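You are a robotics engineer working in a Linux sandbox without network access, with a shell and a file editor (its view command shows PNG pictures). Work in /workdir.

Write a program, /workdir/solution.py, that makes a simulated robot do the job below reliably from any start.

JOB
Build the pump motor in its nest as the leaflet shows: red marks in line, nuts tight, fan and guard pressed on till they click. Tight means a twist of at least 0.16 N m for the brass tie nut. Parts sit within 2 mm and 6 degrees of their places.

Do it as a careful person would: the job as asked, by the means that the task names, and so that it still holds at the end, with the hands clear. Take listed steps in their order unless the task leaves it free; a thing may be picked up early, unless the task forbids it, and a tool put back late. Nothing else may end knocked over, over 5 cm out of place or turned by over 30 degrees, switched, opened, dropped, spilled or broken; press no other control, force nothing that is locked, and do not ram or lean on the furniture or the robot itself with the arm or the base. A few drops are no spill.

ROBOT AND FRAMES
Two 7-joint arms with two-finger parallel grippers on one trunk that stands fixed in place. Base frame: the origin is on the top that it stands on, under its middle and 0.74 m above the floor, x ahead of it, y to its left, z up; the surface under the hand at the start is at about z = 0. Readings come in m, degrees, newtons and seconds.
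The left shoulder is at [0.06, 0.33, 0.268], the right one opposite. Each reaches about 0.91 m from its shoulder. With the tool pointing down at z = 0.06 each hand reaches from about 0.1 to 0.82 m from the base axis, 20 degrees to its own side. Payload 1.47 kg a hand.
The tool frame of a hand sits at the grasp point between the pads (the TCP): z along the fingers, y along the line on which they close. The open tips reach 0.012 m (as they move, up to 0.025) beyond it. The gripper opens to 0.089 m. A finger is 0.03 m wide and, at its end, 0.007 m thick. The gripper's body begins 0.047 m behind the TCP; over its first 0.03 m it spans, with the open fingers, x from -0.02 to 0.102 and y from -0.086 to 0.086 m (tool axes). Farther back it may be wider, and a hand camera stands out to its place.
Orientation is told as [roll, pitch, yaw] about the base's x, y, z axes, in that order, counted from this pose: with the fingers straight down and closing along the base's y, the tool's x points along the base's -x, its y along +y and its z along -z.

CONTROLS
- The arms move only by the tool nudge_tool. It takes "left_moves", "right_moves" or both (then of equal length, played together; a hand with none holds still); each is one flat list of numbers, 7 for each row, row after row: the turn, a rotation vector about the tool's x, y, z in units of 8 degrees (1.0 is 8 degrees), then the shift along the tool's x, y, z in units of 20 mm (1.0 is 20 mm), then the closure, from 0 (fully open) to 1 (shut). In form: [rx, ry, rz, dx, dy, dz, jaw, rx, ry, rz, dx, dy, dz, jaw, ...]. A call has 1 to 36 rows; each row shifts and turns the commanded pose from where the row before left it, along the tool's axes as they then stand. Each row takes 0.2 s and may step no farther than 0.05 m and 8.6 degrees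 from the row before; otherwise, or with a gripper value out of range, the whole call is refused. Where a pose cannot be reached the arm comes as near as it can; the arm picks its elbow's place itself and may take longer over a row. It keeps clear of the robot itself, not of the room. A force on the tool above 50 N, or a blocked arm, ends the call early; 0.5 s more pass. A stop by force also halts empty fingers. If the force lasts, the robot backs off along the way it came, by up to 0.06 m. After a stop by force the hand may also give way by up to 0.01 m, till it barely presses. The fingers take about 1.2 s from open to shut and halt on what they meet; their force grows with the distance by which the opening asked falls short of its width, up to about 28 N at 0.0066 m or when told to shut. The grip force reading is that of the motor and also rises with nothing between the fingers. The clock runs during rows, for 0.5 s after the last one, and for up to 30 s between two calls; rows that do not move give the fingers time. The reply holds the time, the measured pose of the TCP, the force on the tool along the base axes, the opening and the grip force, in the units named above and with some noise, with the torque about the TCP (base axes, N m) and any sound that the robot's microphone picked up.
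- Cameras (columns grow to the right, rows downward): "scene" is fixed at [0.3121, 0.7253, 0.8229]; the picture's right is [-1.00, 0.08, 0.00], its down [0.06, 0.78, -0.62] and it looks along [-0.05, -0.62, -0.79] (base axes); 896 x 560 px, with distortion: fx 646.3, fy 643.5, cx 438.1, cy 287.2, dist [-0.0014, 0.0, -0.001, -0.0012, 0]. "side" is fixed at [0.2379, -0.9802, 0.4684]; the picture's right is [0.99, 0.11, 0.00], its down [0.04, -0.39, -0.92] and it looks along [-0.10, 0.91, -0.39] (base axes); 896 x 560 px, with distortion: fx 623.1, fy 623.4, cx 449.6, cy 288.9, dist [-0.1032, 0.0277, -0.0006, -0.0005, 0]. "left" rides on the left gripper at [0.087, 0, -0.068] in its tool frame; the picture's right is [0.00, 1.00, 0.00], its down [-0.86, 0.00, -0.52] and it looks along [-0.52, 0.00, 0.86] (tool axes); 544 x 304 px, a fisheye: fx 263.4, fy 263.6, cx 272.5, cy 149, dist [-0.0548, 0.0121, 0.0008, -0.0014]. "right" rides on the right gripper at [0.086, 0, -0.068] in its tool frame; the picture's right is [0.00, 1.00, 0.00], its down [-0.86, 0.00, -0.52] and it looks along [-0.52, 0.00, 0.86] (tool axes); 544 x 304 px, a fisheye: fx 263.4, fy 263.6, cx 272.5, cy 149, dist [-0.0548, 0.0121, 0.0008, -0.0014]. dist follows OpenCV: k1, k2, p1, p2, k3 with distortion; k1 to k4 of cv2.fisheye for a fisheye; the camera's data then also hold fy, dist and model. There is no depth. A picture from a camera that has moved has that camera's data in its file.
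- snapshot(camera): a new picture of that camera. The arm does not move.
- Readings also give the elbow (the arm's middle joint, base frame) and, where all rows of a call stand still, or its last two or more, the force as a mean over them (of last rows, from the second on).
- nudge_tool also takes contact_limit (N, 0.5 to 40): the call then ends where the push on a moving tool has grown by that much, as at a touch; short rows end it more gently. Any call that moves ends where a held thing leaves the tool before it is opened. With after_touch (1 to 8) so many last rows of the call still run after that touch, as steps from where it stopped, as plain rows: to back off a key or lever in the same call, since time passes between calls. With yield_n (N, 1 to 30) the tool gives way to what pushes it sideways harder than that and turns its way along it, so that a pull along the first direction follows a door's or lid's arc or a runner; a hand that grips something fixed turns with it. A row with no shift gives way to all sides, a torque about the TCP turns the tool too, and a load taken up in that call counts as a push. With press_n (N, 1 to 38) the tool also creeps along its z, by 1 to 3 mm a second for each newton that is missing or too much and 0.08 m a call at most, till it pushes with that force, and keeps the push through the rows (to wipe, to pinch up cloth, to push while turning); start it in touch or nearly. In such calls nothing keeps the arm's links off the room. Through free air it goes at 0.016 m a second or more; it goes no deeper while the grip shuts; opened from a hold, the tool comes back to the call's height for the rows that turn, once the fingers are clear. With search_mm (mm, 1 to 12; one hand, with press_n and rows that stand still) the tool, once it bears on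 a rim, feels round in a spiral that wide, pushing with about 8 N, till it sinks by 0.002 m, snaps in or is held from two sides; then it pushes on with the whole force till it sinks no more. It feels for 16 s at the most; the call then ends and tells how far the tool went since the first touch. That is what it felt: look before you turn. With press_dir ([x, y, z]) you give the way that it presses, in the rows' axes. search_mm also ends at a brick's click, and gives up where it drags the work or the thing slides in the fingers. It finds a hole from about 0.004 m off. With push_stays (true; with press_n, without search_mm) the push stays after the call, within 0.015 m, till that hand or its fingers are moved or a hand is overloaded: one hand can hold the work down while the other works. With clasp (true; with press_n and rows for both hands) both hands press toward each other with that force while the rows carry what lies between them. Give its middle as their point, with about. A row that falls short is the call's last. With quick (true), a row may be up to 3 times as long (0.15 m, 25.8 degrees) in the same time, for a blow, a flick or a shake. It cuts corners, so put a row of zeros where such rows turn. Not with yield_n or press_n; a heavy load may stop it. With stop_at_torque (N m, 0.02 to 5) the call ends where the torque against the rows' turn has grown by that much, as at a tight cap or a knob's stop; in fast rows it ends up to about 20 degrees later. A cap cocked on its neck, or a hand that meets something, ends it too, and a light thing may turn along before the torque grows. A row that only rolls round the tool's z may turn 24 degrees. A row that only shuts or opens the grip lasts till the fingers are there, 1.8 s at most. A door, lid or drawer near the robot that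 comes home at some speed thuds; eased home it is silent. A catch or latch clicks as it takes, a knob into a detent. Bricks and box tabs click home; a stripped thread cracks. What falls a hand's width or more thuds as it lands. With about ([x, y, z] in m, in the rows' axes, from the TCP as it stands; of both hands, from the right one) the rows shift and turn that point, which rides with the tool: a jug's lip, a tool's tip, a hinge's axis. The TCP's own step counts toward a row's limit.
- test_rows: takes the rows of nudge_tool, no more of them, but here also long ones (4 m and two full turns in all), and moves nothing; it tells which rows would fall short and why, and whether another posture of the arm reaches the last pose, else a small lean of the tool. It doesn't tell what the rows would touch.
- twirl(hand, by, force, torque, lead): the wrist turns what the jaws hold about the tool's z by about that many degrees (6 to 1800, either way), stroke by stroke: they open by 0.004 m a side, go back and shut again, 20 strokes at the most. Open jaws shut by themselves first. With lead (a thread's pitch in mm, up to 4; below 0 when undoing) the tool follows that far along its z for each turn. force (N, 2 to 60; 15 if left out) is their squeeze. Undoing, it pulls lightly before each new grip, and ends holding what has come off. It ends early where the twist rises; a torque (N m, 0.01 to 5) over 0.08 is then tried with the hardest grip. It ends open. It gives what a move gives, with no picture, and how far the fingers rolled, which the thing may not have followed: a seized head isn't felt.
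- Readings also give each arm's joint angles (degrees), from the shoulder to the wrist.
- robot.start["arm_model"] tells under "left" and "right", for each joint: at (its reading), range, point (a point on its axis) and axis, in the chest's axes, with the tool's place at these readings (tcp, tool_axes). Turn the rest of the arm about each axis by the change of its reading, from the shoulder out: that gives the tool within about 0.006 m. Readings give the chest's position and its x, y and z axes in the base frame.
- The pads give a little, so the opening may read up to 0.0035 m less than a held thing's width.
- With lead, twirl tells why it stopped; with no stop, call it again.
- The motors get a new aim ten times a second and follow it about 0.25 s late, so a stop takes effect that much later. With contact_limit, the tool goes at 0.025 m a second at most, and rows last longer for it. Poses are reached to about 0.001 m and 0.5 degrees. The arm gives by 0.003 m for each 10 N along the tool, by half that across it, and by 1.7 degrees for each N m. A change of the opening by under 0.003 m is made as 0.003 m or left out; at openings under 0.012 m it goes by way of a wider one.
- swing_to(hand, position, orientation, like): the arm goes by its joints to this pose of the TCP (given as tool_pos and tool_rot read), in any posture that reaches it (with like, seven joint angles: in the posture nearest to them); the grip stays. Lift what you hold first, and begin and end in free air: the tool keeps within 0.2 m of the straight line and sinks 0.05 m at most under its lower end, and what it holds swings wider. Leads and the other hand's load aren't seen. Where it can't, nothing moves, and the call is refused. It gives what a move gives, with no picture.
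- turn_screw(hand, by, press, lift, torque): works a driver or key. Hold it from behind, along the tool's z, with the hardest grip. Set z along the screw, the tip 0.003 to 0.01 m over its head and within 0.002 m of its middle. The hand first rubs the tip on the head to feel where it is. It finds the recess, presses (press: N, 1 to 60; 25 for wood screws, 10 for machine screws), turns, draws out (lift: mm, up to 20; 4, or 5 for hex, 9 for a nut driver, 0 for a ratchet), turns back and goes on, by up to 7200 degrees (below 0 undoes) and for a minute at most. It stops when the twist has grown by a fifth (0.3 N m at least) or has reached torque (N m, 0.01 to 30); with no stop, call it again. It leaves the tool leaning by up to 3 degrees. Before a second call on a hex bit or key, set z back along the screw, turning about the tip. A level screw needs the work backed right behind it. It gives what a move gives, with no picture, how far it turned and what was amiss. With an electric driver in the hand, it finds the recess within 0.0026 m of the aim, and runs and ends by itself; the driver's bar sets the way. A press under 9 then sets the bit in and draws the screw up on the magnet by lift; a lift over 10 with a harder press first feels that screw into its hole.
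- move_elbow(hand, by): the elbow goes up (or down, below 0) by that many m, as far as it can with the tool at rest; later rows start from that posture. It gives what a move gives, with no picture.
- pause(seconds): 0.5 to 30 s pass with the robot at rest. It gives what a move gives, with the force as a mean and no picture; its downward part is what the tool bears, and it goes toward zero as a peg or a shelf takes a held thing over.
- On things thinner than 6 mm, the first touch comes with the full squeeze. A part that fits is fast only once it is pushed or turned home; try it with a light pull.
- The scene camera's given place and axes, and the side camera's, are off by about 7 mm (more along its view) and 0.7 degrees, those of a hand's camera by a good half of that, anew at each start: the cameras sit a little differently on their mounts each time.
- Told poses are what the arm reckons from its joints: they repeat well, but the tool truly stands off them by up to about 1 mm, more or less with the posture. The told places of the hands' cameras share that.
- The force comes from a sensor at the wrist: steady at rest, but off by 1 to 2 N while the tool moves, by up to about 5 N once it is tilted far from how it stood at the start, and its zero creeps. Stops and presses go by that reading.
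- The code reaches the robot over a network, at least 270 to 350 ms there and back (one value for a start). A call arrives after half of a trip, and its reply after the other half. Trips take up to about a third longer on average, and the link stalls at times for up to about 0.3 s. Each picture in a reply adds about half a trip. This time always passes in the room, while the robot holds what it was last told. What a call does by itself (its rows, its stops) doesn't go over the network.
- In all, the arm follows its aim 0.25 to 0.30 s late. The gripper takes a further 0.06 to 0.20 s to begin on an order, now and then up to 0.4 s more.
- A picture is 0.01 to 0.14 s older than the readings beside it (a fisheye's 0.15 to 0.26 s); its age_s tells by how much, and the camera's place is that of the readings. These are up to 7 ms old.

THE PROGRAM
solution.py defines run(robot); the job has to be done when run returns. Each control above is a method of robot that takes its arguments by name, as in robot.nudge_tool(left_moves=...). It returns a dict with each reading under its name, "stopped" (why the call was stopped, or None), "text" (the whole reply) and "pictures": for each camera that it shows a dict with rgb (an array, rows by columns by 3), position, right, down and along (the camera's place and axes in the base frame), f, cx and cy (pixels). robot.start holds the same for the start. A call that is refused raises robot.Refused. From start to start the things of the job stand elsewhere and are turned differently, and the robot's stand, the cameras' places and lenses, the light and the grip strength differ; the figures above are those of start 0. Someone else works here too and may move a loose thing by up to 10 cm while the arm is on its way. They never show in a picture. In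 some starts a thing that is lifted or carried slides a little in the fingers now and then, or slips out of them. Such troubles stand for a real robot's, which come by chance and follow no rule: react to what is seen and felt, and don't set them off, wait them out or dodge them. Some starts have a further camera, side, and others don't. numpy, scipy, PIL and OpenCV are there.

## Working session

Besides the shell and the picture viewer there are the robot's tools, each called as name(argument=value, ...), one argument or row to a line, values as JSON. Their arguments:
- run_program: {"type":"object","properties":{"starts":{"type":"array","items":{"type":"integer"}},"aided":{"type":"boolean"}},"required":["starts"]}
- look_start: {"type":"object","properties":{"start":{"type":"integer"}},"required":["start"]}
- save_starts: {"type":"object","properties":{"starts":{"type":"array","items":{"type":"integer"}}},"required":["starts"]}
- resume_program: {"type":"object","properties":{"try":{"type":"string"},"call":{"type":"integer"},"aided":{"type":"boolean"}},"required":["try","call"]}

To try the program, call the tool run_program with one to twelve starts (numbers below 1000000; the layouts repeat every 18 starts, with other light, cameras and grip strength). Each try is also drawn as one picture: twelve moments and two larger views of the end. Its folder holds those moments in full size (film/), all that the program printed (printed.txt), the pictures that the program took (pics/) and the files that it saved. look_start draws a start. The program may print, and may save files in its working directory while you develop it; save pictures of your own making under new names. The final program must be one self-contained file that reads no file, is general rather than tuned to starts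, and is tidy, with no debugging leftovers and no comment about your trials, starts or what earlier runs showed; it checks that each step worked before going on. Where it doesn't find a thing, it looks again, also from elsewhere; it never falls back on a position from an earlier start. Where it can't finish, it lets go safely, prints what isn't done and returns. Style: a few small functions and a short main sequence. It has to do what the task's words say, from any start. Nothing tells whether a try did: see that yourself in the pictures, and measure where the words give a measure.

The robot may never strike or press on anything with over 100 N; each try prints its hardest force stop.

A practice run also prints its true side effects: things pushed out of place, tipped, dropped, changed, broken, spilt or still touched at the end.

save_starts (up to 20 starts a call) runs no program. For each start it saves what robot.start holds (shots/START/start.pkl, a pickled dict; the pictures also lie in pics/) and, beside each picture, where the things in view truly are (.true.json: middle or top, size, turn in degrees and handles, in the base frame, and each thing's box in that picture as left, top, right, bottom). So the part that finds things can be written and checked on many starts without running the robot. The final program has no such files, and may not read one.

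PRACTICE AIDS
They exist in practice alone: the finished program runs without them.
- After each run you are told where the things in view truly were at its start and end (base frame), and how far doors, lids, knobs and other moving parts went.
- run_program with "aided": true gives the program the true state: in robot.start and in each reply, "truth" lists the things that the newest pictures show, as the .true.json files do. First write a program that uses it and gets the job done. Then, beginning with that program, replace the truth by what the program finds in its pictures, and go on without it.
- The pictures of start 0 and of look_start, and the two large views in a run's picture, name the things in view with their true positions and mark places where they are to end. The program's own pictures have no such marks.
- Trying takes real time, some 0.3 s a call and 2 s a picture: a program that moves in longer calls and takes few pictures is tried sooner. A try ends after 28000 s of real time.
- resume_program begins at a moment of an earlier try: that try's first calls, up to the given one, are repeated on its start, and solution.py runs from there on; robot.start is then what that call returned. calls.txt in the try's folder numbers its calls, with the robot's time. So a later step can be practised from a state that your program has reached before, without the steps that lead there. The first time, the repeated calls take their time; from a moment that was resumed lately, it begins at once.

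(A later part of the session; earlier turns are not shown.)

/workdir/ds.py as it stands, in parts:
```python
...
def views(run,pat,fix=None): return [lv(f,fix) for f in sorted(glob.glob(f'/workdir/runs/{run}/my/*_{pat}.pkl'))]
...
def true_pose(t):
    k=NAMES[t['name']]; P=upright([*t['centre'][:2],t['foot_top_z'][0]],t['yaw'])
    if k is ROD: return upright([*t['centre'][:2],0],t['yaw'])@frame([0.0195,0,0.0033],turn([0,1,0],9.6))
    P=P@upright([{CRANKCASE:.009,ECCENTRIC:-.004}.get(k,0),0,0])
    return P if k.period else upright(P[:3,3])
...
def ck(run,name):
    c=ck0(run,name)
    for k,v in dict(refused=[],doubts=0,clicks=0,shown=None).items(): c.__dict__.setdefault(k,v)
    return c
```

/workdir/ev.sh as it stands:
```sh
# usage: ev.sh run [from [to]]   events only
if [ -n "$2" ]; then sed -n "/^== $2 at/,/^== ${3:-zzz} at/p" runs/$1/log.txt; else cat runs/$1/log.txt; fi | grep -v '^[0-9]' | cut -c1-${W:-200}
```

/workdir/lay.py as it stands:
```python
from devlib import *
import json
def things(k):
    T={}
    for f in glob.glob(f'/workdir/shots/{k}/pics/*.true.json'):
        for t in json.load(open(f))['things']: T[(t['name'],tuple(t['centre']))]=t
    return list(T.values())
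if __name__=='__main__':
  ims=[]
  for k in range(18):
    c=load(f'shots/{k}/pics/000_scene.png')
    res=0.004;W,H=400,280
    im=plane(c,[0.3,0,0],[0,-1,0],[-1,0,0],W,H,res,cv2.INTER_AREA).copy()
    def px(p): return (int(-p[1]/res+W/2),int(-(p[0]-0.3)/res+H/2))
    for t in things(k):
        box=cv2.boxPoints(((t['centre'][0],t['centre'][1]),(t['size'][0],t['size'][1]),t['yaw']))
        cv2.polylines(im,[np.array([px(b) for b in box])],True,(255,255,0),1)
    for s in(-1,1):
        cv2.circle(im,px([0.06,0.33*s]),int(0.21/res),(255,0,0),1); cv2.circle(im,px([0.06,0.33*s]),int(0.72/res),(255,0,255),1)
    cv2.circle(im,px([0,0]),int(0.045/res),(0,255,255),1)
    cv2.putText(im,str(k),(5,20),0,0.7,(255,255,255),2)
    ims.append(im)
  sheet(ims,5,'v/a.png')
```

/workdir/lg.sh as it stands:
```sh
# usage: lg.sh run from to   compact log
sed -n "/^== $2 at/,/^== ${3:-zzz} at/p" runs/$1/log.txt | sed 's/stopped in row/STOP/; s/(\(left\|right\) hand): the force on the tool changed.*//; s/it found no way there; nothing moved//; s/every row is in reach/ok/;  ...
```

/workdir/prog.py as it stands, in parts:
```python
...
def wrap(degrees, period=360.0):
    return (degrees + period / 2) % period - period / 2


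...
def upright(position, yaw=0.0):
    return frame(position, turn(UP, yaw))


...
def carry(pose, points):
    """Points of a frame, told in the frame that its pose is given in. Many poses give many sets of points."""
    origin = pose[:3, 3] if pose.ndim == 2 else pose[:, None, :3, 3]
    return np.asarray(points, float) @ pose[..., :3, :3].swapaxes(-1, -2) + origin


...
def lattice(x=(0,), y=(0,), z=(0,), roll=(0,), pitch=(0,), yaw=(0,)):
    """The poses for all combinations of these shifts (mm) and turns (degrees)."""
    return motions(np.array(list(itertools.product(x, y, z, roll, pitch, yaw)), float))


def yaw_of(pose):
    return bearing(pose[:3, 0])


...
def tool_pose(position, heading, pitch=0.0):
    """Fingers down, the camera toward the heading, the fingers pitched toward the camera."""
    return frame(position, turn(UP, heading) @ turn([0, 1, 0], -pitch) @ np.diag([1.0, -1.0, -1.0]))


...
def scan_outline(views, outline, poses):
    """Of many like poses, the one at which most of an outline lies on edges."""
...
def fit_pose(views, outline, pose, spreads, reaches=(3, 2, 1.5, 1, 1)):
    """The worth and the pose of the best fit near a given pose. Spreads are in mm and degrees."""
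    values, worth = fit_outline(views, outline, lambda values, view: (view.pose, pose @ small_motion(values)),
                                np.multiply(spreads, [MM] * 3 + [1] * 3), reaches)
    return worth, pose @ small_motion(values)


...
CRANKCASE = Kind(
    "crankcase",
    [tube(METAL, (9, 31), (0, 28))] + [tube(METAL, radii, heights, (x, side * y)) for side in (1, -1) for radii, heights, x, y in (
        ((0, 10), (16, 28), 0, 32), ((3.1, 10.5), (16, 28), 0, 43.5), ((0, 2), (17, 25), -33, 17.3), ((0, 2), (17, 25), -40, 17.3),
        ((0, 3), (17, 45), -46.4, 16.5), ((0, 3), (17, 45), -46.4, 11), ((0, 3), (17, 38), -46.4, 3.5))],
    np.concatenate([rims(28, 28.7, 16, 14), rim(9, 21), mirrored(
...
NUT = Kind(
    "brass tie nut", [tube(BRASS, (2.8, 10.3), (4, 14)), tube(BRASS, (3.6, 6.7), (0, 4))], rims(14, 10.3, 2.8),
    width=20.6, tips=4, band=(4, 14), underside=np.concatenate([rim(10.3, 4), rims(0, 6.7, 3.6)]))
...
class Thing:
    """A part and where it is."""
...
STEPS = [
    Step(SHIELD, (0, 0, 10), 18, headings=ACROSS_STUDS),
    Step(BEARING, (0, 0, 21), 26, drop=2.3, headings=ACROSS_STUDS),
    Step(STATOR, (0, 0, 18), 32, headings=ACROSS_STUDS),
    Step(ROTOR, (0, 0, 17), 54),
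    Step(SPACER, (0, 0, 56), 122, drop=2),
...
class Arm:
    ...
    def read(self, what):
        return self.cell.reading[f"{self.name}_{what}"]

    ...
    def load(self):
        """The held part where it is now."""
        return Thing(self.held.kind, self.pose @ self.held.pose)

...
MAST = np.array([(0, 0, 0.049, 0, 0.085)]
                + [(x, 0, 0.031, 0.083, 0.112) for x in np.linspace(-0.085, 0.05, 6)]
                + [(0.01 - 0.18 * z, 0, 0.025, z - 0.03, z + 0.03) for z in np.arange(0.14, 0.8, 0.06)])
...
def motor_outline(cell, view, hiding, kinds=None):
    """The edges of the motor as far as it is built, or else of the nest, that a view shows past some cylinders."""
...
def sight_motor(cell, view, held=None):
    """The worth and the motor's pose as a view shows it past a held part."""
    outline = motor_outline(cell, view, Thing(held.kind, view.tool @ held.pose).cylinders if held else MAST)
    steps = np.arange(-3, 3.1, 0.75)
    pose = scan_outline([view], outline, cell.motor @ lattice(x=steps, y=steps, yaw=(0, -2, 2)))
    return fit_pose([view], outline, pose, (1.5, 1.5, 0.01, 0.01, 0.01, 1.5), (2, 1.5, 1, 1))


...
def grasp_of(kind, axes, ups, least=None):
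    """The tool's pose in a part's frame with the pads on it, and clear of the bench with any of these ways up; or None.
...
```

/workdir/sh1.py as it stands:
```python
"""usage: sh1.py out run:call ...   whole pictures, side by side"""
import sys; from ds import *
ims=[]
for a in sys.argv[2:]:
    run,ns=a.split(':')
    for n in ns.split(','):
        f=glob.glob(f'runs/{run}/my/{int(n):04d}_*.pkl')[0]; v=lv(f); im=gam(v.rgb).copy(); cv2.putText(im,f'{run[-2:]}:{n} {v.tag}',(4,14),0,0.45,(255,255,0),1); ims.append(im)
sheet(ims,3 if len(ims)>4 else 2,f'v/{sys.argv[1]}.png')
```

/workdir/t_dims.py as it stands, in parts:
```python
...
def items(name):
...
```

```bash
cd /workdir && W=230 sh lg.sh 024_start132 s6 s7 | grep -v test | tail -24; sh ev.sh 024_start131 stock s0| cut -c1-140 | grep -i -E "rotor" | head; grep -n "snap" runs/024_start127/log.txt | awk -F: '$2+0>660 && $2+0<690{print $2}'
```

```text
TAKEN right nut [235.0 -596.9 94.9] y0 t0 ERR 0.0,0.1,-0.1
400 760.2 swing r  p[357.7 -368.5 149.9] r[-0.1 -0.1 172.5] F[0.6 0.3 -0.3] g20.7 q[-7 -28 0 157 0 51 0]
401 762.2 swing r  p[267.4 -142.3 172.9] r[-0.1 -0.2 -135.1] F[0.5 0.5 -0.4] g20.7 q[42 -35 0 158 0 58 -3]
403 763.8 nudge r  p[267.3 -142.3 172.6] r[-0.1 -0.2 -135.2] F[0.4 0.37 -0.41] g20.7
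404 snap right linenut
405 767.1 nudge r contact=10 p[299.0 -110.7 172.8] r[0.2 0.3 -135.2] F[0.1 0.2 -0.1] g20.7
406 768.3 nudge r  p[299.1 -110.7 172.7] r[0.2 0.3 -135.2] F[0.25 0.25 -0.14] g20.7
407 snap right linenut
LOAD [-0.9  0.2  0.1] nut [298.9 -109.9 144.1] y105 t0 ERR -1.1,0.1,0.1
MOTOR 0.59 [ 0.8 -0.2] -0.7
MOTOR 0.59 [0.3 0.2] -1.0
HOME [ 300.6 -111.6  106.6]
408 772.5 nudge r contact=4 p[300.4 -112.1 122.1] r[-0.3 0.1 -135.7] F[0.34 0.38 -0.25] g20.7
409 774.3 nudge r contact=4 p[300.9 -111.7 120.0] r[0.3 -0.2 -135.7] F[0.38 0.33 -0.19] g20.7
410 776.8 nudge r contact=4 p[300.4 -111.8 114.1] r[-0.4 -0.1 -136.1] F[-1.8 1.8 -0.4] g20.7  STOP 8
411 798.0 twirl r by=1800 force=15 lead=1.0 p[301.4 -116.2 111.6] r[0.1 0.2 -156.2] F[0.51 0.33 -0.03] g0.0 q[25 -18 17 156 8 42 12] fingers rolled: 200.0 | strokes: 2 | stopped: the grip shut on nothing
412 799.7 nudge r  p[301.3 -116.2 111.5] r[0.1 0.2 -156.2] F[0.48 0.22 0.17] g30.9 q[25 -18 17 156 8 42 12]
413 801.6 nudge r  p[300.4 -111.6 172.2] r[0.1 0.2 -156.2] F[0.4 0.5 -0.1] g30.9 q[26 -26 16 150 8 54 12]
414 803.3 nudge r  p[267.5 -141.9 172.5] r[0.0 0.2 -156.2] F[0.7 0.6 -0.1] g30.9 q[27 -37 14 158 10 58 10]
415 804.4 nudge r  p[267.3 -142.1 172.3] r[0.1 0.2 -156.2] F[0.62 0.62 -0.11] g30.9 q[27 -37 14 158 10 58 10]
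416 snap right seatnut
MOTOR 0.61 [0.1 0.7] -2.3
SEATED nut True TRUE shiel -0.2,-0.3 z10 y179 t0; black 0.8,-0.3 z21 y-2 t0; stato -0.2,-0.3 z18 y-145 t0; rotor 0.8,-0.3 z17 y-55 t0; space 0.8,0.7 z56 y87 t0; crank -0.2,-0.8 z51 y-2 t0
== s7 at call 416 cpu 61
INSPECT rotor [0.451 0.24 ] 1.10 rotor [454.1 243.4 -21.3] y-0 t5 ERR -208.9,-121.6,-21.3
LOCATED rotor [454.1 243.4 -21.3] y-0 t5 ERR -208.9,-121.6,-21.3
663 snap right takered
666 snap right takered
677 snap right linered
680 snap right linered
688 snap right asidered
```

```bash
cd /workdir && python sh1.py a 024_start131:289,292 024_start127:677,680 024_start132:407,416; W=230 sh lg.sh 024_start132 s7 | grep -v test | sed -n 20,48p
```

```text
435 snap right linenut
436 833.9 nudge r contact=10 p[212.4 -109.4 173.2] r[0.1 0.5 -136.1] F[0.2 0.1 -0.4] g20.4
437 835.1 nudge r  p[212.3 -109.8 173.2] r[-0.1 0.2 -136.2] F[0.09 0.45 -0.5] g20.4
438 snap right linenut
LOAD [-0.8  0.3  0.1] nut [211.4 -109.5 143.9] y44 t0 ERR -0.6,0.5,-0.1
MOTOR 0.64 [ 0.  -0.2] -2.3
MOTOR 0.52 [-0.5  0.1] -2.4
HOME [ 213.1 -108.   107.3]
439 839.3 nudge r contact=4 p[212.7 -108.1 123.1] r[0.0 0.0 -138.7] F[0.2 0.48 -0.22] g20.4
440 841.0 nudge r contact=4 p[213.1 -107.5 120.2] r[0.0 0.1 -138.7] F[0.21 0.35 -0.38] g20.4
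441 843.6 nudge r contact=4 p[212.4 -108.1 113.7] r[-0.2 0.2 -138.2] F[-0.3 -0.3 0.4] g20.4  STOP 9
442 905.6 twirl r by=1800 force=15 lead=1.0 p[211.0 -108.3 110.7] r[-0.1 -0.4 30.9] F[0.16 0.71 -0.1] g31.6 q[7 -46 53 163 43 57 172] fingers rolled: 1090.0 | strokes: 7
443 954.5 twirl r by=710.0 force=15 lead=1.0 p[210.6 -108.5 108.7] r[0.0 0.3 40.9] F[0.46 0.48 -0.12] g31.6 q[7 -45 53 163 42 57 163] fingers rolled: 710.0 | strokes: 5
444 955.6 nudge r  p[210.6 -108.5 108.7] r[0.0 0.3 40.9] F[0.45 0.51 -0.13] g31.6 q[7 -45 53 163 42 57 163]
445 957.5 nudge r  p[213.4 -108.3 173.4] r[0.0 0.0 40.9] F[0.5 0.3 0.0] g31.6 q[8 -52 44 157 35 70 163]
446 959.3 nudge r  p[179.9 -140.5 173.8] r[0.0 0.0 40.9] F[0.6 0.5 -0.3] g31.6 q[14 -64 38 163 35 77 164]
447 960.3 nudge r  p[180.0 -140.2 173.9] r[0.0 0.1 40.9] F[0.46 0.55 -0.22] g31.6 q[14 -64 38 163 35 77 164]
448 snap right seatnut
MOTOR 0.48 [-0.6 -0.9] 0.5
SEATED nut True TRUE shiel -0.2,-1.1 z10 y-179 t0; black -0.2,-0.1 z21 y-1 t0; stato -0.2,-1.1 z18 y-144 t0; rotor -0.2,-0.1 z17 y-55 t0; space -0.2,-0.1 z56 y87 t0; crank -0.2,-0.4 z51 y1 t0; nut 0.3,-45.1 z79 y59 t0
450 965.8 swing r  p[266.3 -142.7 173.3] r[-0.2 0.0 -138.4] F[0.4 0.8 -0.1] g31.6 q[42 -36 0 158 0 58 1]
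452 967.3 nudge r  p[266.5 -142.8 173.3] r[-0.2 0.0 -138.4] F[0.62 0.74 -0.19] g31.6
453 snap right lineblack
454 970.5 nudge r contact=10 p[300.3 -112.9 173.4] r[0.3 0.0 -138.4] F[0.7 0.5 -0.5] g31.6
455 971.6 nudge r  p[300.1 -113.3 173.3] r[0.3 0.0 -138.4] F[0.76 0.48 -0.36] g31.6
456 snap right lineblack
MOTOR 0.48 [-0.1  1.1] 0.4
MOTOR 0.51 [-0.5  1.4] 0.3
457 973.7 nudge r  p[300.0 -113.3 173.3] r[0.3 0.0 -138.4] F[0.75 0.46 -0.38] g36.4
```

View /workdir/v/a.png

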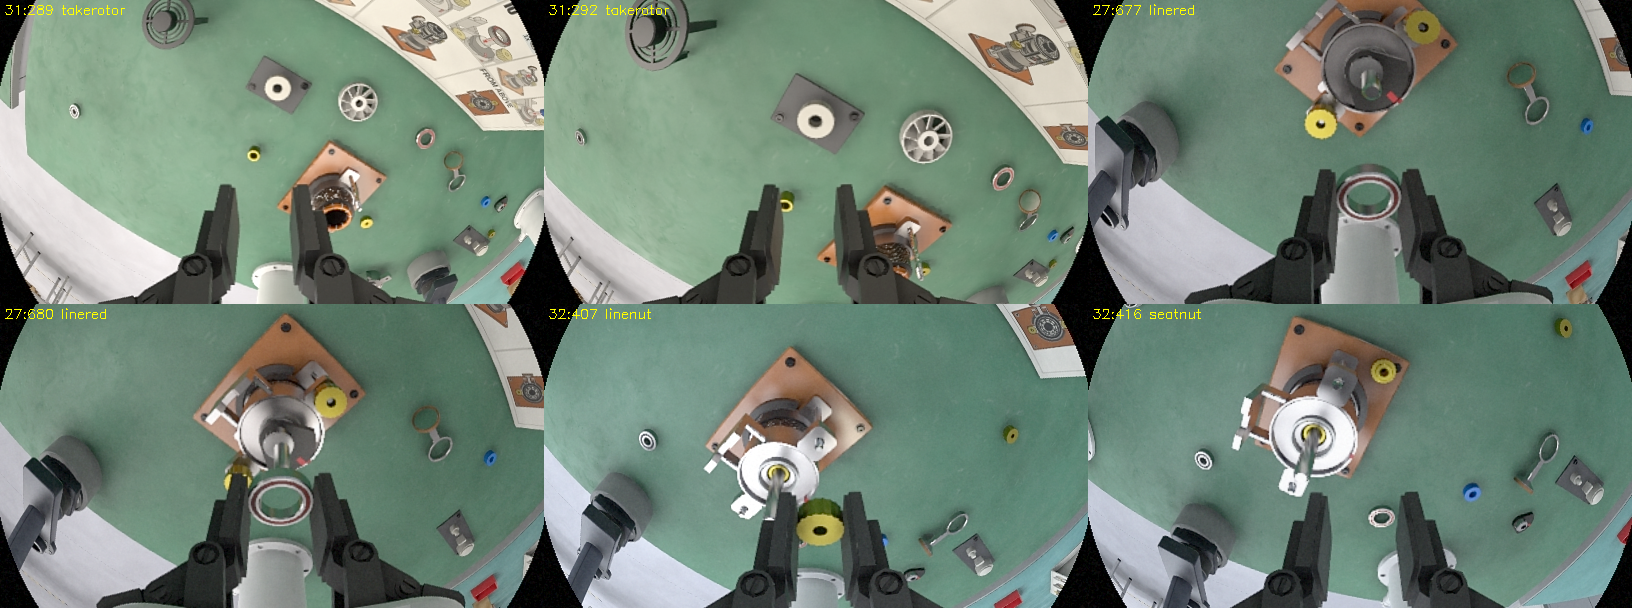

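```bash
cd /workdir && cat > t2.py <<'E'
import glob,re
for f in sorted(glob.glob('runs/019*/log.txt')+glob.glob('runs/024*/log.txt')+glob.glob('runs/017*/log.txt')):
    L=open(f).read().split('\n')
    for i,l in enumerate(L):
        if l.startswith('LOAD') and ' nut ' in l:
            B=L[i:i+14]; h=[x for x in B if x.startswith('HOME')]
            if not h: continue
            H=[float(x) for x in re.findall(r'-?[\d.]+',h[0])]
            j=next((j for j,x in enumerate(B) if 'twirl' in x or ('nudge' in x and 'contact' not in x and 'press' not in x)),None)
            if j is None: continue
            p=lambda x:[float(v) for v in re.search(r'p\[(.*?)\]',x)[1].split()]
            c=B[j-1]; P=p(c); Q=p(B[j])
            print(f[5:17],'ldERR',re.search(r'ERR (\S+)',l)[1],'ld',l[5:l.index(']')+1].replace('  ',' '),'dz %.1f'%(P[2]-H[2]),re.search(r'F\[.*?\]',c)[0],re.search(r'row (\d+)',c)[1] if 'row' in c else '-','search'*('search' in c),'| moved %.1f %.1f %.1f'%tuple(Q[k]-P[k] for k in range(3)),B[j].partition('rolled:')[2][:50])
E
python t2.py
```

```text
017_start55/ ldERR -1.0,0.4,0.2 ld [-0.6 0.5 0.1] dz 5.2 F[-0.2 -0.5 -0.1] 9  | moved -0.3 0.5 -3.9  1110.0 | strokes: 7
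017_start55/ ldERR -0.5,0.3,0.3 ld [-0.7 0.5 0. ] dz 6.4 F[-0.6 -0.4 0.4] 8  | moved -1.3 1.7 4.8  1100.0 | strokes: 7
017_start58/ ldERR -0.6,-0.3,-0.4 ld [ 0.2 -0.1 0. ] dz 4.8 F[-0.2 -2.0 -0.2] 8  | moved -0.7 -1.2 -2.8  1070.0 | strokes: 7
017_start58/ ldERR 0.1,-0.6,0.0 ld [ 0.2 -0.1 0. ] dz 4.9 F[-0.1 -0.3 0.6] 10  | moved -0.6 0.8 -2.2  749.0 | strokes: 9
017_start60/ ldERR -0.7,1.4,0.5 ld [-0.7 1.1 0. ] dz 5.5 F[0.3 0.2 1.1] 9  | moved -0.4 0.7 -3.3  1100.0 | strokes: 7
017_start60/ ldERR 0.0,1.8,0.4 ld [-0.5 1.  0.1] dz 5.3 F[-0.2 0.0 0.4] 7  | moved -0.4 0.0 -1.7  733.0 | strokes: 9 | stopped: it turns too hard, 
017_start62/ ldERR -0.3,0.6,0.7 ld [-0.3 0.5 0.1] dz 5.4 F[0.1 -1.0 0.8] 9  | moved 0.1 -1.3 -4.7  1110.0 | strokes: 7
017_start63/ ldERR -0.7,-0.1,0.1 ld [-1. -0.1 -0. ] dz 5.3 F[0.1 -0.4 -0.3] 7  | moved 0.3 -0.5 -3.7  1060.0 | strokes: 7
017_start63/ ldERR -1.0,-0.7,0.3 ld [-0.9 0.  0.1] dz 5.3 F[0.0 0.0 0.1] 9  | moved -0.7 -0.1 -2.6  765.0 | strokes: 7
017_start70/ ldERR -0.0,-0.2,0.3 ld [ 0.1 -0.7 0. ] dz 5.1 F[0.5 -0.2 0.9] 8  | moved 1.1 -2.1 -2.6  1100.0 | strokes: 7
017_start70/ ldERR -0.1,1.1,-0.4 ld [0.1 0.6 0. ] dz 5.1 F[-0.8 0.0 0.0] 9  | moved 0.4 0.8 -1.3  373.0 | strokes: 7 | stopped: it turns too hard, 
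019_start75/ ldERR -0.9,-1.0,0.2 ld [-0.8 -0.9 0.1] dz 6.1 F[-0.1 -0.4 0.1] 9  | moved -0.9 1.2 -2.4  1110.0 | strokes: 7
019_start76/ ldERR 0.7,-0.2,0.4 ld [ 0.7 -0. -0. ] dz 6.4 F[0.5 -1.5 1.1] 9  | moved 0.1 0.4 -2.3  1070.0 | strokes: 7
019_start76/ ldERR 0.3,0.2,-0.3 ld [0.7 0.1 0. ] dz 6.4 F[2.3 -2.1 2.0] 8  | moved 0.3 0.6 -4.1  1050.0 | strokes: 7
019_start79/ ldERR 0.1,0.3,0.0 ld [ 0.2 -0.4 0. ] dz 6.1 F[0.2 -0.6 0.2] 11  | moved -0.2 -1.1 -3.2  1110.0 | strokes: 7
019_start79/ ldERR -0.1,0.2,-0.3 ld [ 0.2 -0.2 -0. ] dz 6.1 F[0.1 -0.5 -0.3] 9  | moved -0.7 0.4 -4.3  1100.0 | strokes: 7
019_start80/ ldERR -0.6,-0.1,0.1 ld [ 0. -0.2 0.1] dz 6.3 F[-0.6 -0.4 0.9] 9  | moved 0.9 -0.1 -3.2  1110.0 | strokes: 7
019_start80/ ldERR -0.5,-0.6,0.2 ld [-0. -0.2 -0. ] dz 6.3 F[0.6 0.0 0.3] 10  | moved -0.8 0.4 -3.7  1100.0 | strokes: 7
019_start85/ ldERR 0.2,-0.2,0.1 ld [-0.  0.9 0.2] dz 6.0 F[-2.3 -0.7 0.7] 10  | moved -2.2 0.4 -3.1  1110.0 | strokes: 7
019_start85/ ldERR 1.4,0.3,0.3 ld [0.7 0.7 0. ] dz 6.0 F[-0.6 -0.1 0.7] 11  | moved 0.9 1.7 -2.4  1110.0 | strokes: 7
019_start87/ ldERR 0.4,-0.1,0.2 ld [-0.2 -0.3 0.1] dz 5.9 F[0.8 -0.5 0.2] 10  | moved -0.2 0.6 -2.8  1100.0 | strokes: 7Traceback (most recent call last):
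  File "/workdir/t2.py", line 12, in <module>
    c=B[j-1]; P=p(c); Q=p(B[j])
                ~^^^
  File "/workdir/t2.py", line 11, in <lambda>
    p=lambda x:[float(v) for v in re.search(r'p\[(.*?)\]',x)[1].split()]
                                  ~~~~~~~~~~~~~~~~~~~~~~~~~~^^^
TypeError: 'NoneType' object is not subscriptable
```

```bash
cd /workdir && grep -H "^LOAD" runs/019*/log.txt runs/024*/log.txt | python -c "
import sys,re
import numpy as np
for l in sys.stdin:
    s=[float(x) for x in re.search(r'LOAD \[(.*?)\]',l)[1].split()]
    e=re.search(r'ERR (\S+)',l); e=[float(x) for x in e[1].split(',')] if e else [0,0,0]
    if (np.linalg.norm(s)>2.6 or np.linalg.norm(e[:2])>2.2) and not ('start127' in l and ' red ' in l): print(l[5:17],re.sub(r' \[[-\d. ]+\] y',' y',l[26:].strip()[:140],1) if 0 else l[26:].strip()[:125])
"
```

```text
019_start75/ OAD [-5.7  6.2 -4.9] stato [274.0 207.5 103.8] y-89 t3 ERR -5.0,5.5,-5.2
019_start79/ OAD [ 0.4  4.7 -4.9] rod [254.3 -152.6 152.7] y-93 t1 ERR 0.0,3.8,149.4 y-0.6
019_start80/ OAD [-0.5 -6.  -6.8] rod [254.1 -162.9 150.8] y-92 t5 ERR 0.1,-6.5,147.5 y0.5
019_start85/ OAD [ 0.6  0.4 -0.2] fan [280.8 202.7 144.1] y-46 t0 ERR 1.8,-1.3,0.1
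019_start87/ OAD [-0.  -6.1 -7.1] rod [206.2 -212.9 150.6] y-92 t5 ERR 0.6,-4.4,147.3 y-0.6
019_start87/ OAD [0.5 0.5 0.3] fan [204.9 -210.7 144.0] y-74 t0 ERR 1.9,1.3,-0.0
024_start126 LOAD [ 0.4  6.8 -7.1] rod [254.7 50.9 149.6] y-92 t5 ERR 0.1,5.4,146.3 y-1.3
024_start126 LOAD [ 0.2  5.4 -6.7] rod [254.1 49.6 150.1] y-91 t5 ERR 0.1,4.1,146.8 y1.9
024_start127 LOAD [-7.4 -7.1 -7.3] space [247.1 -167.0 137.4] y165 t9 ERR -6.9,-6.0,-6.6
024_start128 LOAD [ 0.7 -0.2  3.6] rotor [280.4 201.5 112.3] y-15 t1 ERR -0.6,0.5,-0.7
024_start129 LOAD [-7.6  3.9 -9.2] nut [303.8 174.6 134.6] y165 t6 ERR -8.2,3.6,-6.4
024_start136 LOAD [1.1 2.  1.3] guard [294.5 -212.2 145.3] y42 t0 ERR 0.5,1.8,1.3 y1.0
024_start137 LOAD [-6.5  5.3 -4.7] colla [198.3 196.0 139.9] y15 t6 ERR -7.7,6.0,-7.1
024_start138 LOAD [-10.2   0.2  -9.1] stato [244.1 -161.2 99.8] y45 t5 ERR -9.9,-0.2,-5.2
024_start138 LOAD [-0.7 -0.5  0.1] crank [254.0 -162.8 144.4] y-90 t0 ERR -2.2,-0.8,0.4 y-0.7
024_start141 LOAD [ 0.  -4.5 -6.8] rod [206.6 -210.3 150.8] y-93 t5 ERR 0.3,-3.8,147.5 y-0.6
024_start141 LOAD [0.7 0.4 0. ] fan [206.0 -210.0 144.1] y-77 t0 ERR 2.0,1.0,0.1
```

```bash
cd /workdir && grep -H "^LOAD" runs/017*/log.txt runs/019*/log.txt runs/024*/log.txt | python -c "
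import sys,re
import numpy as np
n=0
for l in sys.stdin:
    s=np.array([float(x) for x in re.search(r'LOAD \[(.*?)\]',l)[1].split()])
    e=re.search(r'ERR (\S+)',l)
    if not e: continue
    n+=1
    e=np.array([float(x) for x in e[1].split(',')]); real=s-e
    if ' rod ' in l: real[2]=0
    if np.linalg.norm(real)>2.3 or 'truetilt' in l: print(l[5:17],real.round(1),l[26:].strip()[:125])
print(n)
"; sed -i 's/c=B\[j-1\]; P=/c=[x for x in B[:j] if "nudge" in x][-1]; P=/' t2.py; python t2.py | tail -24
```

```text
017_start55/ [   0.2    0.6 -123.1] OAD [-0.5  0.6  0. ] black [253.3 -160.0 144.1] y14 t0 ERR -0.7,-0.0,123.1
017_start60/ [  -0.3   -0.8 -122.6] OAD [-0.7  0.8  0.1] black [254.6 -108.4 143.7] y-17 t0 ERR -0.4,1.6,122.7
017_start63/ [-0.4 -0.6 -5.6] OAD [-3.   0.4 -7.6] stato [251.4 42.0 101.0] y-30 t1 ERR -2.6,1.0,-2.0
019_start76/ [ 8.000e-01 -1.000e-01 -1.234e+02] OAD [ 0.6 -0.4 -0. ] black [204.8 89.7 144.4] y13 t0 ERR -0.2,-0.3,123.4
019_start80/ [   0.4   -0.4 -123.4] OAD [-0.3 -0.5  0. ] black [254.3 -160.1 144.4] y14 t0 ERR -0.7,-0.1,123.4
024_start127 [-0.7 -0.4 -4.8] LOAD [ 0.1  0.2 -0.1] stato [254.8 -157.4 109.7] y-90 t0 ERR 0.8,0.6,4.7
024_start128 [ 1.3 -0.7  4.3] LOAD [ 0.7 -0.2  3.6] rotor [280.4 201.5 112.3] y-15 t1 ERR -0.6,0.5,-0.7
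024_start128 [-2.00e-01  1.00e-01 -1.23e+02] LOAD [-0.1  0.2  0.1] black [279.1 202.1 144.1] y-32 t0 ERR 0.1,0.1,123.1
024_start129 [ 0.6  0.3 -2.8] LOAD [-7.6  3.9 -9.2] nut [303.8 174.6 134.6] y165 t6 ERR -8.2,3.6,-6.4
024_start129 [  -0.8   -0.5 -123.1] LOAD [-0.4 -0.4  0. ] black [279.4 202.1 144.1] y-32 t0 ERR 0.4,0.1,123.1
024_start137 [ 1.2 -0.7  2.4] LOAD [-6.5  5.3 -4.7] colla [198.3 196.0 139.9] y15 t6 ERR -7.7,6.0,-7.1
024_start138 [-0.3  0.4 -3.9] LOAD [-10.2   0.2  -9.1] stato [244.1 -161.2 99.8] y45 t5 ERR -9.9,-0.2,-5.2
024_start138 [-4.000e-01  1.000e-01 -1.232e+02] LOAD [ 0.2  0.5 -0.1] black [254.6 -159.6 144.1] y-33 t0 ERR 0.6,0.4,123.1
024_start138 [-0.1  1.3 -1.8] LOAD [ 0.5 -0.8  0.1] eccen [254.9 -160.2 143.9] y-94 t0 ERR 0.6,-2.1,1.9 y-0.2 truetilt 3 c[0.254, -0.162, 0.151]
024_start141 [  -0.4    0.  -122.5] LOAD [ 0.2 -0.2  0.2] black [206.6 -210.2 143.7] y-32 t0 ERR 0.6,-0.2,122.7
024_start142 [  -0.2   -1.1 -122.2] LOAD [ 0.4 -1.1  0. ] black [294.6 -215.0 143.2] y-2 t0 ERR 0.6,-0.0,122.2
352
019_start85/ ldERR 1.4,0.3,0.3 ld [0.7 0.7 0. ] dz 6.0 F[-0.6 -0.1 0.7] 11  | moved 0.9 1.7 -2.4  1110.0 | strokes: 7
019_start87/ ldERR 0.4,-0.1,0.2 ld [-0.2 -0.3 0.1] dz 5.9 F[0.8 -0.5 0.2] 10  | moved -0.2 0.6 -2.8  1100.0 | strokes: 7
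019_start87/ ldERR 0.5,0.5,0.5 ld [0.2 0. 0. ] dz 13.6 F[-0.03 -0.19 -0.37] 1 search | moved -0.1 0.2 53.0 
019_start87/ ldERR -0.1,-0.2,0.1 ld [-0.4 -0.3 0.1] dz 5.7 F[-0.2 -0.7 0.6] 11  | moved 0.1 2.3 1.6  171.0 | strokes: 8 | stopped: the arm has no room
024_start126 ldERR -0.2,0.7,-0.1 ld [0.5 0.1 0.1] dz 5.9 F[0.4 0.5 1.7] 11  | moved 0.6 0.0 -2.8  1050.0 | strokes: 7
024_start126 ldERR 0.2,0.6,-0.1 ld [ 0.5 -0.1 0.1] dz 6.2 F[0.2 -0.3 0.9] 10  | moved 0.5 0.9 -3.7  1100.0 | strokes: 7
024_start127 ldERR -1.4,0.9,-0.1 ld [-1.  0.7 0.1] dz 6.1 F[-0.3 -0.8 0.7] 10  | moved -1.2 0.2 -4.1  1110.0 | strokes: 7
024_start127 ldERR -1.6,0.6,-0.2 ld [-1.1 0.7 0.1] dz 5.9 F[0.2 0.0 0.4] 11  | moved -0.6 1.0 -3.6  1090.0 | strokes: 7
024_start128 ldERR -1.2,-0.3,-0.1 ld [-0.9 -0.1 0. ] dz 5.6 F[-0.3 -0.4 0.8] 9  | moved 0.0 -0.6 -3.0  1100.0 | strokes: 7
024_start128 ldERR 0.3,-0.4,-0.0 ld [-0.1 0.1 -0. ] dz 6.1 F[-1.1 -0.7 0.4] 10  | moved -0.4 0.6 -3.2  1100.0 | strokes: 7
024_start129 ldERR -0.3,-0.2,0.5 ld [-0.6 -0.2 0.1] dz 6.2 F[-1.0 -0.5 0.0] 11  | moved -0.7 0.9 -3.8  1100.0 | strokes: 7
024_start129 ldERR -1.0,-0.3,-0.2 ld [-0.4 -0.4 -0. ] dz 6.1 F[-0.6 -0.3 -0.2] 11  | moved 0.0 1.4 -3.7  1110.0 | strokes: 7
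024_start132 ldERR -1.1,0.1,0.1 ld [-0.9 0.2 0.1] dz 7.5 F[-1.8 1.8 -0.4] 8  | moved 1.0 -4.4 -2.5  200.0 | strokes: 2 | stopped: the grip shut on no
024_start132 ldERR -0.6,0.5,-0.1 ld [-0.8 0.3 0.1] dz 6.4 F[-0.3 -0.3 0.4] 9  | moved -1.4 -0.2 -3.0  1090.0 | strokes: 7
024_start136 ldERR 0.6,-0.0,0.2 ld [ 0.1 -0.1 0.1] dz 6.4 F[0.2 -0.5 0.9] 10  | moved 0.6 -0.3 -4.0  1100.0 | strokes: 7
024_start136 ldERR -0.3,0.2,0.6 ld [ 0.2 -0.1 0. ] dz 6.2 F[0.1 -0.6 0.4] 10  | moved -1.7 1.1 -3.4  1110.0 | strokes: 7
024_start137 ldERR -2.0,0.4,0.1 ld [-1.2 -0.5 0. ] dz 6.2 F[-4.1 -1.6 2.7] 9  | moved -0.5 0.3 -3.4  1100.0 | strokes: 7
024_start137 ldERR -1.5,-0.5,0.6 ld [-1. -0.7 0.1] dz 5.8 F[-1.1 0.1 0.9] 8  | moved 0.6 0.7 0.2 
024_start138 ldERR 0.3,0.7,-0.2 ld [-0.5 0.5 0.1] dz 6.1 F[-2.1 0.7 0.4] 9  | moved -2.3 -0.8 -3.2  1110.0 | strokes: 7
024_start138 ldERR -0.9,-0.3,-0.6 ld [-0.5 0.5 0.1] dz 5.3 F[-0.3 -0.3 -0.4] 9  | moved -1.2 0.4 -2.2  1090.0 | strokes: 7
024_start141 ldERR 0.4,0.3,0.0 ld [ 0.4 -0.  0.1] dz 6.1 F[0.4 -0.1 0.9] 10  | moved -0.4 1.2 -2.7  1110.0 | strokes: 7
024_start141 ldERR 0.8,0.3,0.4 ld [ 0.2 -0.  0. ] dz 6.3 F[-0.3 -2.0 0.5] 8  | moved 0.2 0.2 0.1 
024_start142 ldERR 0.9,-1.0,0.2 ld [ 0.6 -1.  0.1] dz 6.2 F[0.0 -0.6 0.2] 11  | moved -0.2 -0.2 -2.8  1100.0 | strokes: 7
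024_start142 ldERR 0.5,-1.1,0.4 ld [ 0.4 -1.2 0. ] dz 5.6 F[0.6 -1.1 0.0] 11  | moved 0.2 0.3 -4.1  1100.0 | strokes: 7
```

```bash
cd /workdir && cat > t3.py <<'E'
import glob,re,numpy as np,collections
D=collections.defaultdict(list)
for f in sorted(glob.glob('runs/019*/log.txt')+glob.glob('runs/024*/log.txt')):
    L=open(f).read().split('\n'); yaw=float(re.search(r'\] (-?[\d.]+) ',[l for l in L if l.startswith('CAL')][-1])[1])-90
    c,s=np.cos(np.radians(yaw)),np.sin(np.radians(yaw)); R=np.array([[c,-s],[s,c]])
    for i,l in enumerate(L):
        if l.startswith('LOAD') and 'ERR' in l:
            kind=l.split(']')[1].split()[0]
            ld=np.array([float(x) for x in re.search(r'LOAD \[(.*?)\]',l)[1].split()]); e=np.array([float(x) for x in re.search(r'ERR (\S+)',l)[1].split(',')])
            if np.linalg.norm(ld)>3 or (abs(e[2])>1.5 and kind!='rod'): continue
            S=next((x for x in L[i:i+60] if x.startswith('SEATED')),None)
            if not S: continue
            m=re.search(r'rotor (-?[\d.]+),(-?[\d.]+) z17',S) if kind in('space','black','eccen','red','colla','fan','rod','crank') else None
            m=m or re.search(r'shiel (-?[\d.]+),(-?[\d.]+)',S)
            if not m: continue
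            rel=R@[float(m[1]),float(m[2])]
            hd=np.radians(float(re.search(r'r\[\S+ \S+ (\S+)\]',[x for x in L[i-4:i] if 'nudge' in x][-1])[1])+180); T=np.array([[np.cos(hd),np.sin(hd)],[-np.sin(hd),np.cos(hd)]])
            D[kind].append([*T@(-e[:2]-rel),*T@(-(e-ld)[:2]-rel),*T@ld[:2],*T@rel])
np.set_printoptions(precision=2,suppress=True)
print('mean/std: mis(vision) xy | mis(prior) xy | ld xy | motor xy')
for k,v in D.items():
    v=np.array(v); print(k.ljust(6),len(v),v.mean(0),v.std(0),'rms %.2f %.2f'%(np.sqrt((v[:,:2]**2).sum(1).mean()),np.sqrt((v[:,2:4]**2).sum(1).mean())))
E
python t3.py
```

```text
mean/std: mis(vision) xy | mis(prior) xy | ld xy | motor xy
shiel  22 [-0.16  0.12 -0.14  0.03  0.02 -0.09 -0.41 -0.02] [0.46 0.5  0.53 0.67 0.23 0.27 0.53 0.5 ] rms 0.71 0.86
black  28 [ 0.39  0.18  0.15  0.23 -0.24  0.05 -0.26 -0.22] [0.65 0.62 0.77 0.82 0.29 0.73 0.85 0.73] rms 1.00 1.16
stato  21 [-0.12  0.1  -0.11  0.06  0.01 -0.04 -0.08 -0.02] [0.56 1.01 0.61 0.95 0.27 0.63 0.81 0.88] rms 1.16 1.14
rotor  19 [ 0.2   0.26  0.21  0.32  0.01  0.06 -0.5  -0.34] [0.74 0.75 0.78 0.54 0.31 0.63 0.71 0.65] rms 1.11 1.02
space  18 [ 0.47  0.31  0.2   0.19 -0.28 -0.12 -0.16 -0.08] [0.39 0.49 0.41 0.54 0.23 0.52 0.66 0.64] rms 0.84 0.74
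crank  18 [-0.7   0.47 -0.45  0.4   0.26 -0.07 -0.16 -0.24] [0.88 0.9  0.79 0.83 0.31 0.41 0.54 0.74] rms 1.52 1.29
nut    29 [ 0.84 -0.05  0.72 -0.05 -0.12 -0.   -0.68  0.02] [1.03 0.89 1.02 0.68 0.25 0.73 0.85 0.66] rms 1.60 1.42
eccen  13 [ 0.11  0.02  0.03 -0.02 -0.07 -0.04 -0.23  0.07] [0.38 0.39 0.39 0.42 0.22 0.53 0.58 0.38] rms 0.56 0.57
red    13 [-0.13  0.   -0.03 -0.09  0.11 -0.09 -0.35  0.  ] [0.3  0.4  0.27 0.5  0.18 0.39 0.43 0.54] rms 0.52 0.57
rod    13 [-1.06  0.02 -0.97 -0.05  0.1  -0.07 -0.09 -0.06] [0.63 0.68 0.61 0.53 0.33 0.47 0.44 0.59] rms 1.41 1.26
colla  13 [ 0.49 -0.33  0.23 -0.46 -0.26 -0.13 -0.02  0.23] [0.55 0.47 0.59 0.62 0.38 0.63 0.48 0.58] rms 0.93 0.99
fan    13 [-1.33  0.21 -1.02  0.14  0.32 -0.06 -0.13 -0.  ] [0.52 0.48 0.5  0.42 0.32 0.37 0.6  0.38] rms 1.52 1.22
guard  13 [-0.45  0.36  0.02  0.32  0.47 -0.04 -0.22 -0.3 ] [0.99 1.08 1.06 0.98 0.64 0.41 1.07 0.94] rms 1.57 1.48
```

```bash
cd /workdir && cat > t4.py <<'E'
from ds import *
import prog,sys
def variants(cell,view,held):
    outline = motor_outline(cell, view, Thing(held.kind, view.tool @ held.pose).cylinders if held else MAST)
    steps = np.arange(-3, 3.1, 0.75); out=[sight_motor(cell,view,held)[1]]
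    pose = scan_outline([view], outline, cell.motor @ lattice(x=steps, y=steps, yaw=range(-5,6)))
    out.append(fit_pose([view], outline, pose, (1.5, 1.5, 0.01, 0.01, 0.01, 3), (2, 1.5, 1, 1))[1])
    o2=motor_outline(cell, view, Thing(held.kind, view.tool @ held.pose).cylinders if held else MAST,(CRANKCASE,))
    pose = scan_outline([view], o2, cell.motor @ lattice(x=steps, y=steps, yaw=range(-5,6)))
    out.append(fit_pose([view], o2, pose, (1.5, 1.5, 0.01, 0.01, 0.01, 3), (2, 1.5, 1, 1))[1])
    o3=o2-[0,0,0.0007,0,0]
    pose = scan_outline([view], o3, cell.motor @ lattice(x=steps, y=steps, yaw=range(-5,6)))
    out.append(fit_pose([view], o3, pose, (1.5, 1.5, 0.01, 0.01, 0.01, 3), (2, 1.5, 1, 1))[1])
    return out
R=[]
for f in sorted(glob.glob('runs/024*/my/ck_s[67].pkl')+glob.glob('runs/019*/my/ck_s[67].pkl')):
    run=f.split('/')[1]; name=f[-6:-4]
    import wrap
    n0=wrap.U(open(f,'rb')).load()[0]; cell=ck(run,name); fx={a.name+'_mount':a.mount for a in cell.arms}
    V=[v for v in views(run,'linenut',fx) if int(v.file.split('/')[-1][:4])>n0][:2]
    if len(V)<2: continue
    held=Thing(NUT,inv(grasp_of(NUT,tool_pose([0,0,0],0)[:3,:3],[])))
    t=[t for t in V[1].truth if t['name']=='flanged crankcase']
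    if not t: continue
    P=true_pose(t[0]); stud=np.array([0,0.044 if name=='s6' else -0.044,0]); E=[variants(cell,v,held) for v in V]
    row=[]
    for a,b in zip(*E):
        m=upright((a+b)[:3,3]/2,yaw_of(a+b)); d=(carry(m,stud)-carry(P,stud))*[1,1,0]@V[1].tool[:3,:3]*1e3
        row+=[d[0],d[1],wrap(yaw_of(a)-yaw_of(P)),wrap(yaw_of(b)-yaw_of(P))]
    R.append(row)
    if 'start132' in run: print(run,np.round(row,1))
R=np.array(R).reshape(len(R),-1,4); print(len(R)); print(R.mean(0).round(2)); print(R.std(0).round(2))
E
python t4.py; cat > t5.py <<'E'
import glob,re,collections,numpy as np
from prog import STEPS
D=collections.defaultdict(list); Y=collections.defaultdict(list)
for f in sorted(glob.glob('runs/019*/log.txt')+glob.glob('runs/024*/log.txt')):
    L=open(f).read().split('\n'); s=None
    for i,l in enumerate(L):
        if l.startswith('== s') and l[4].isdigit(): s=int(l.split()[1][1:])
        if l.startswith('TAKEN'): tk=l
        if l.startswith('LOAD') and re.search(r'ERR \S+ y',l) and re.search(r'ERR \S+ y',tk): Y[s].append((float(re.search(r'ERR \S+ y(\S+)',tk)[1]),float(re.search(r'ERR \S+ y(\S+)',l)[1])))
        if l.startswith('HOME'):
            H=[float(x) for x in re.findall(r'-?[\d.]+',l)]; j=i+1
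            while 'contact=4' in L[j+1]: j+=1
            D[s].append('%.1f'%(float(re.search(r'p\[(.*?)\]',L[j])[1].split()[2])-H[2]-STEPS[s].drop)+'S'*('search' in L[j+1]))
for s in sorted(D): print(STEPS[s].kind.name[-8:],*D[s])
for s in sorted(Y): print(STEPS[s].kind.name[-8:],np.mean(Y[s],0).round(2),np.std(Y[s],0).round(2),np.abs(Y[s]).max(0))
E
python t5.py
```

```text
d shield -0.1 0.1 0.4 0.4 0.3 0.6 0.4 2.6S 0.3 0.5 0.8 0.3 0.7 -0.1 0.8 0.8 0.4 0.3 0.2 0.3 0.7 0.2 4.6S
 bearing 1.6 3.4S 2.7S 0.3 2.6S 0.4 0.8 2.1 1.0 1.9 0.6 2.0 1.8 0.3 0.9 2.1 0.8 2.3 2.5S 2.5 2.6S
stator -0.4 -1.1 -0.9 -0.6 1.7 -0.4 -0.8 2.1 -0.1 -0.9 2.0 7.0S -0.3 -0.8 2.2 1.5 -0.1 0.0 3.8S 1.8 -0.2 -1.0
rotor 0.3 0.3 0.1 0.2 0.0 0.0 0.4 0.2 0.1 0.6 0.0 22.9S 0.1 0.3 22.2S 0.1 0.3 0.0 0.0 0.1
s spacer -1.4 -1.9 -1.7 -1.6 -2.2 -1.7 -1.7 -1.7 -1.7 -1.4 -1.8 -1.9 -1.8 -2.0 -1.9 -1.4 -1.9 -1.8
rankcase 0.2 0.1 -0.1 17.8S 0.2 17.5S 17.6S 0.5 17.2S 0.8 0.2 0.2 0.0 3.1S 2.9S 19.1S 0.5 17.7S
 tie nut -0.4 -0.1 -0.4 -0.2 -0.5 -0.6 -0.6 -0.4 -0.9 -0.3 1.0 -0.1 -0.3 -0.4 -0.4 -0.3
 tie nut -0.1 -0.4 -0.2 -0.5 7.1S -0.8 -0.3 -0.6 -0.4 -0.4 -0.1 -0.3 -0.7 -1.2 -0.2 -0.9
 bearing -0.1 -0.2 -2.0 -1.1 0.9 0.3 -0.1 -0.4 -0.1 -1.2 -0.9 0.6 -0.2 0.1
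ccentric 0.1 0.1 0.2 0.2 1.7 0.1 -0.3 0.0 0.3 0.3 0.2 0.4 0.1 0.1
 bearing 0.5 0.5 0.6 -0.2 2.3 0.7 0.2 1.0 0.8 0.7 0.5 1.0 0.4
ston rod 0.2 0.5 0.6 0.6 3.0S 0.8 0.3 0.0 0.9 0.5 0.1 0.4 -0.3
e collar -0.4 -0.4 0.1 -0.6 1.3 -0.4 0.2 0.1 0.1 -0.3 -0.1 -0.4 0.2
fan 1.4 1.0 1.4 1.0 2.1 1.4 1.1 1.0 1.0 1.1 1.2 1.8 1.2
guard 44.0S 1.6 0.8 1.7 2.7S 1.7 1.6 1.2 2.2 1.5 1.2 1.5 0.9
d shield [0.26 0.24] [0.75 0.81] [1.7 1.6]
rankcase [0.17 0.3 ] [0.5  0.73] [1.5 2. ]
ccentric [0.24 0.4 ] [0.65 1.58] [1.6 3.9]
ston rod [0.25 0.25] [1.11 1.09] [3.2 2.9]
guard [-0.09  0.55] [1.65 1.62] [3.4 5. ]Traceback (most recent call last):
  File "/workdir/t4.py", line 29, in <module>
    row+=[d[0],d[1],wrap(yaw_of(a)-yaw_of(P)),wrap(yaw_of(b)-yaw_of(P))]
                    ~~~~^^^^^^^^^^^^^^^^^^^^^
TypeError: 'module' object is not callable. Did you mean: 'wrap.wrap(...)'?
```

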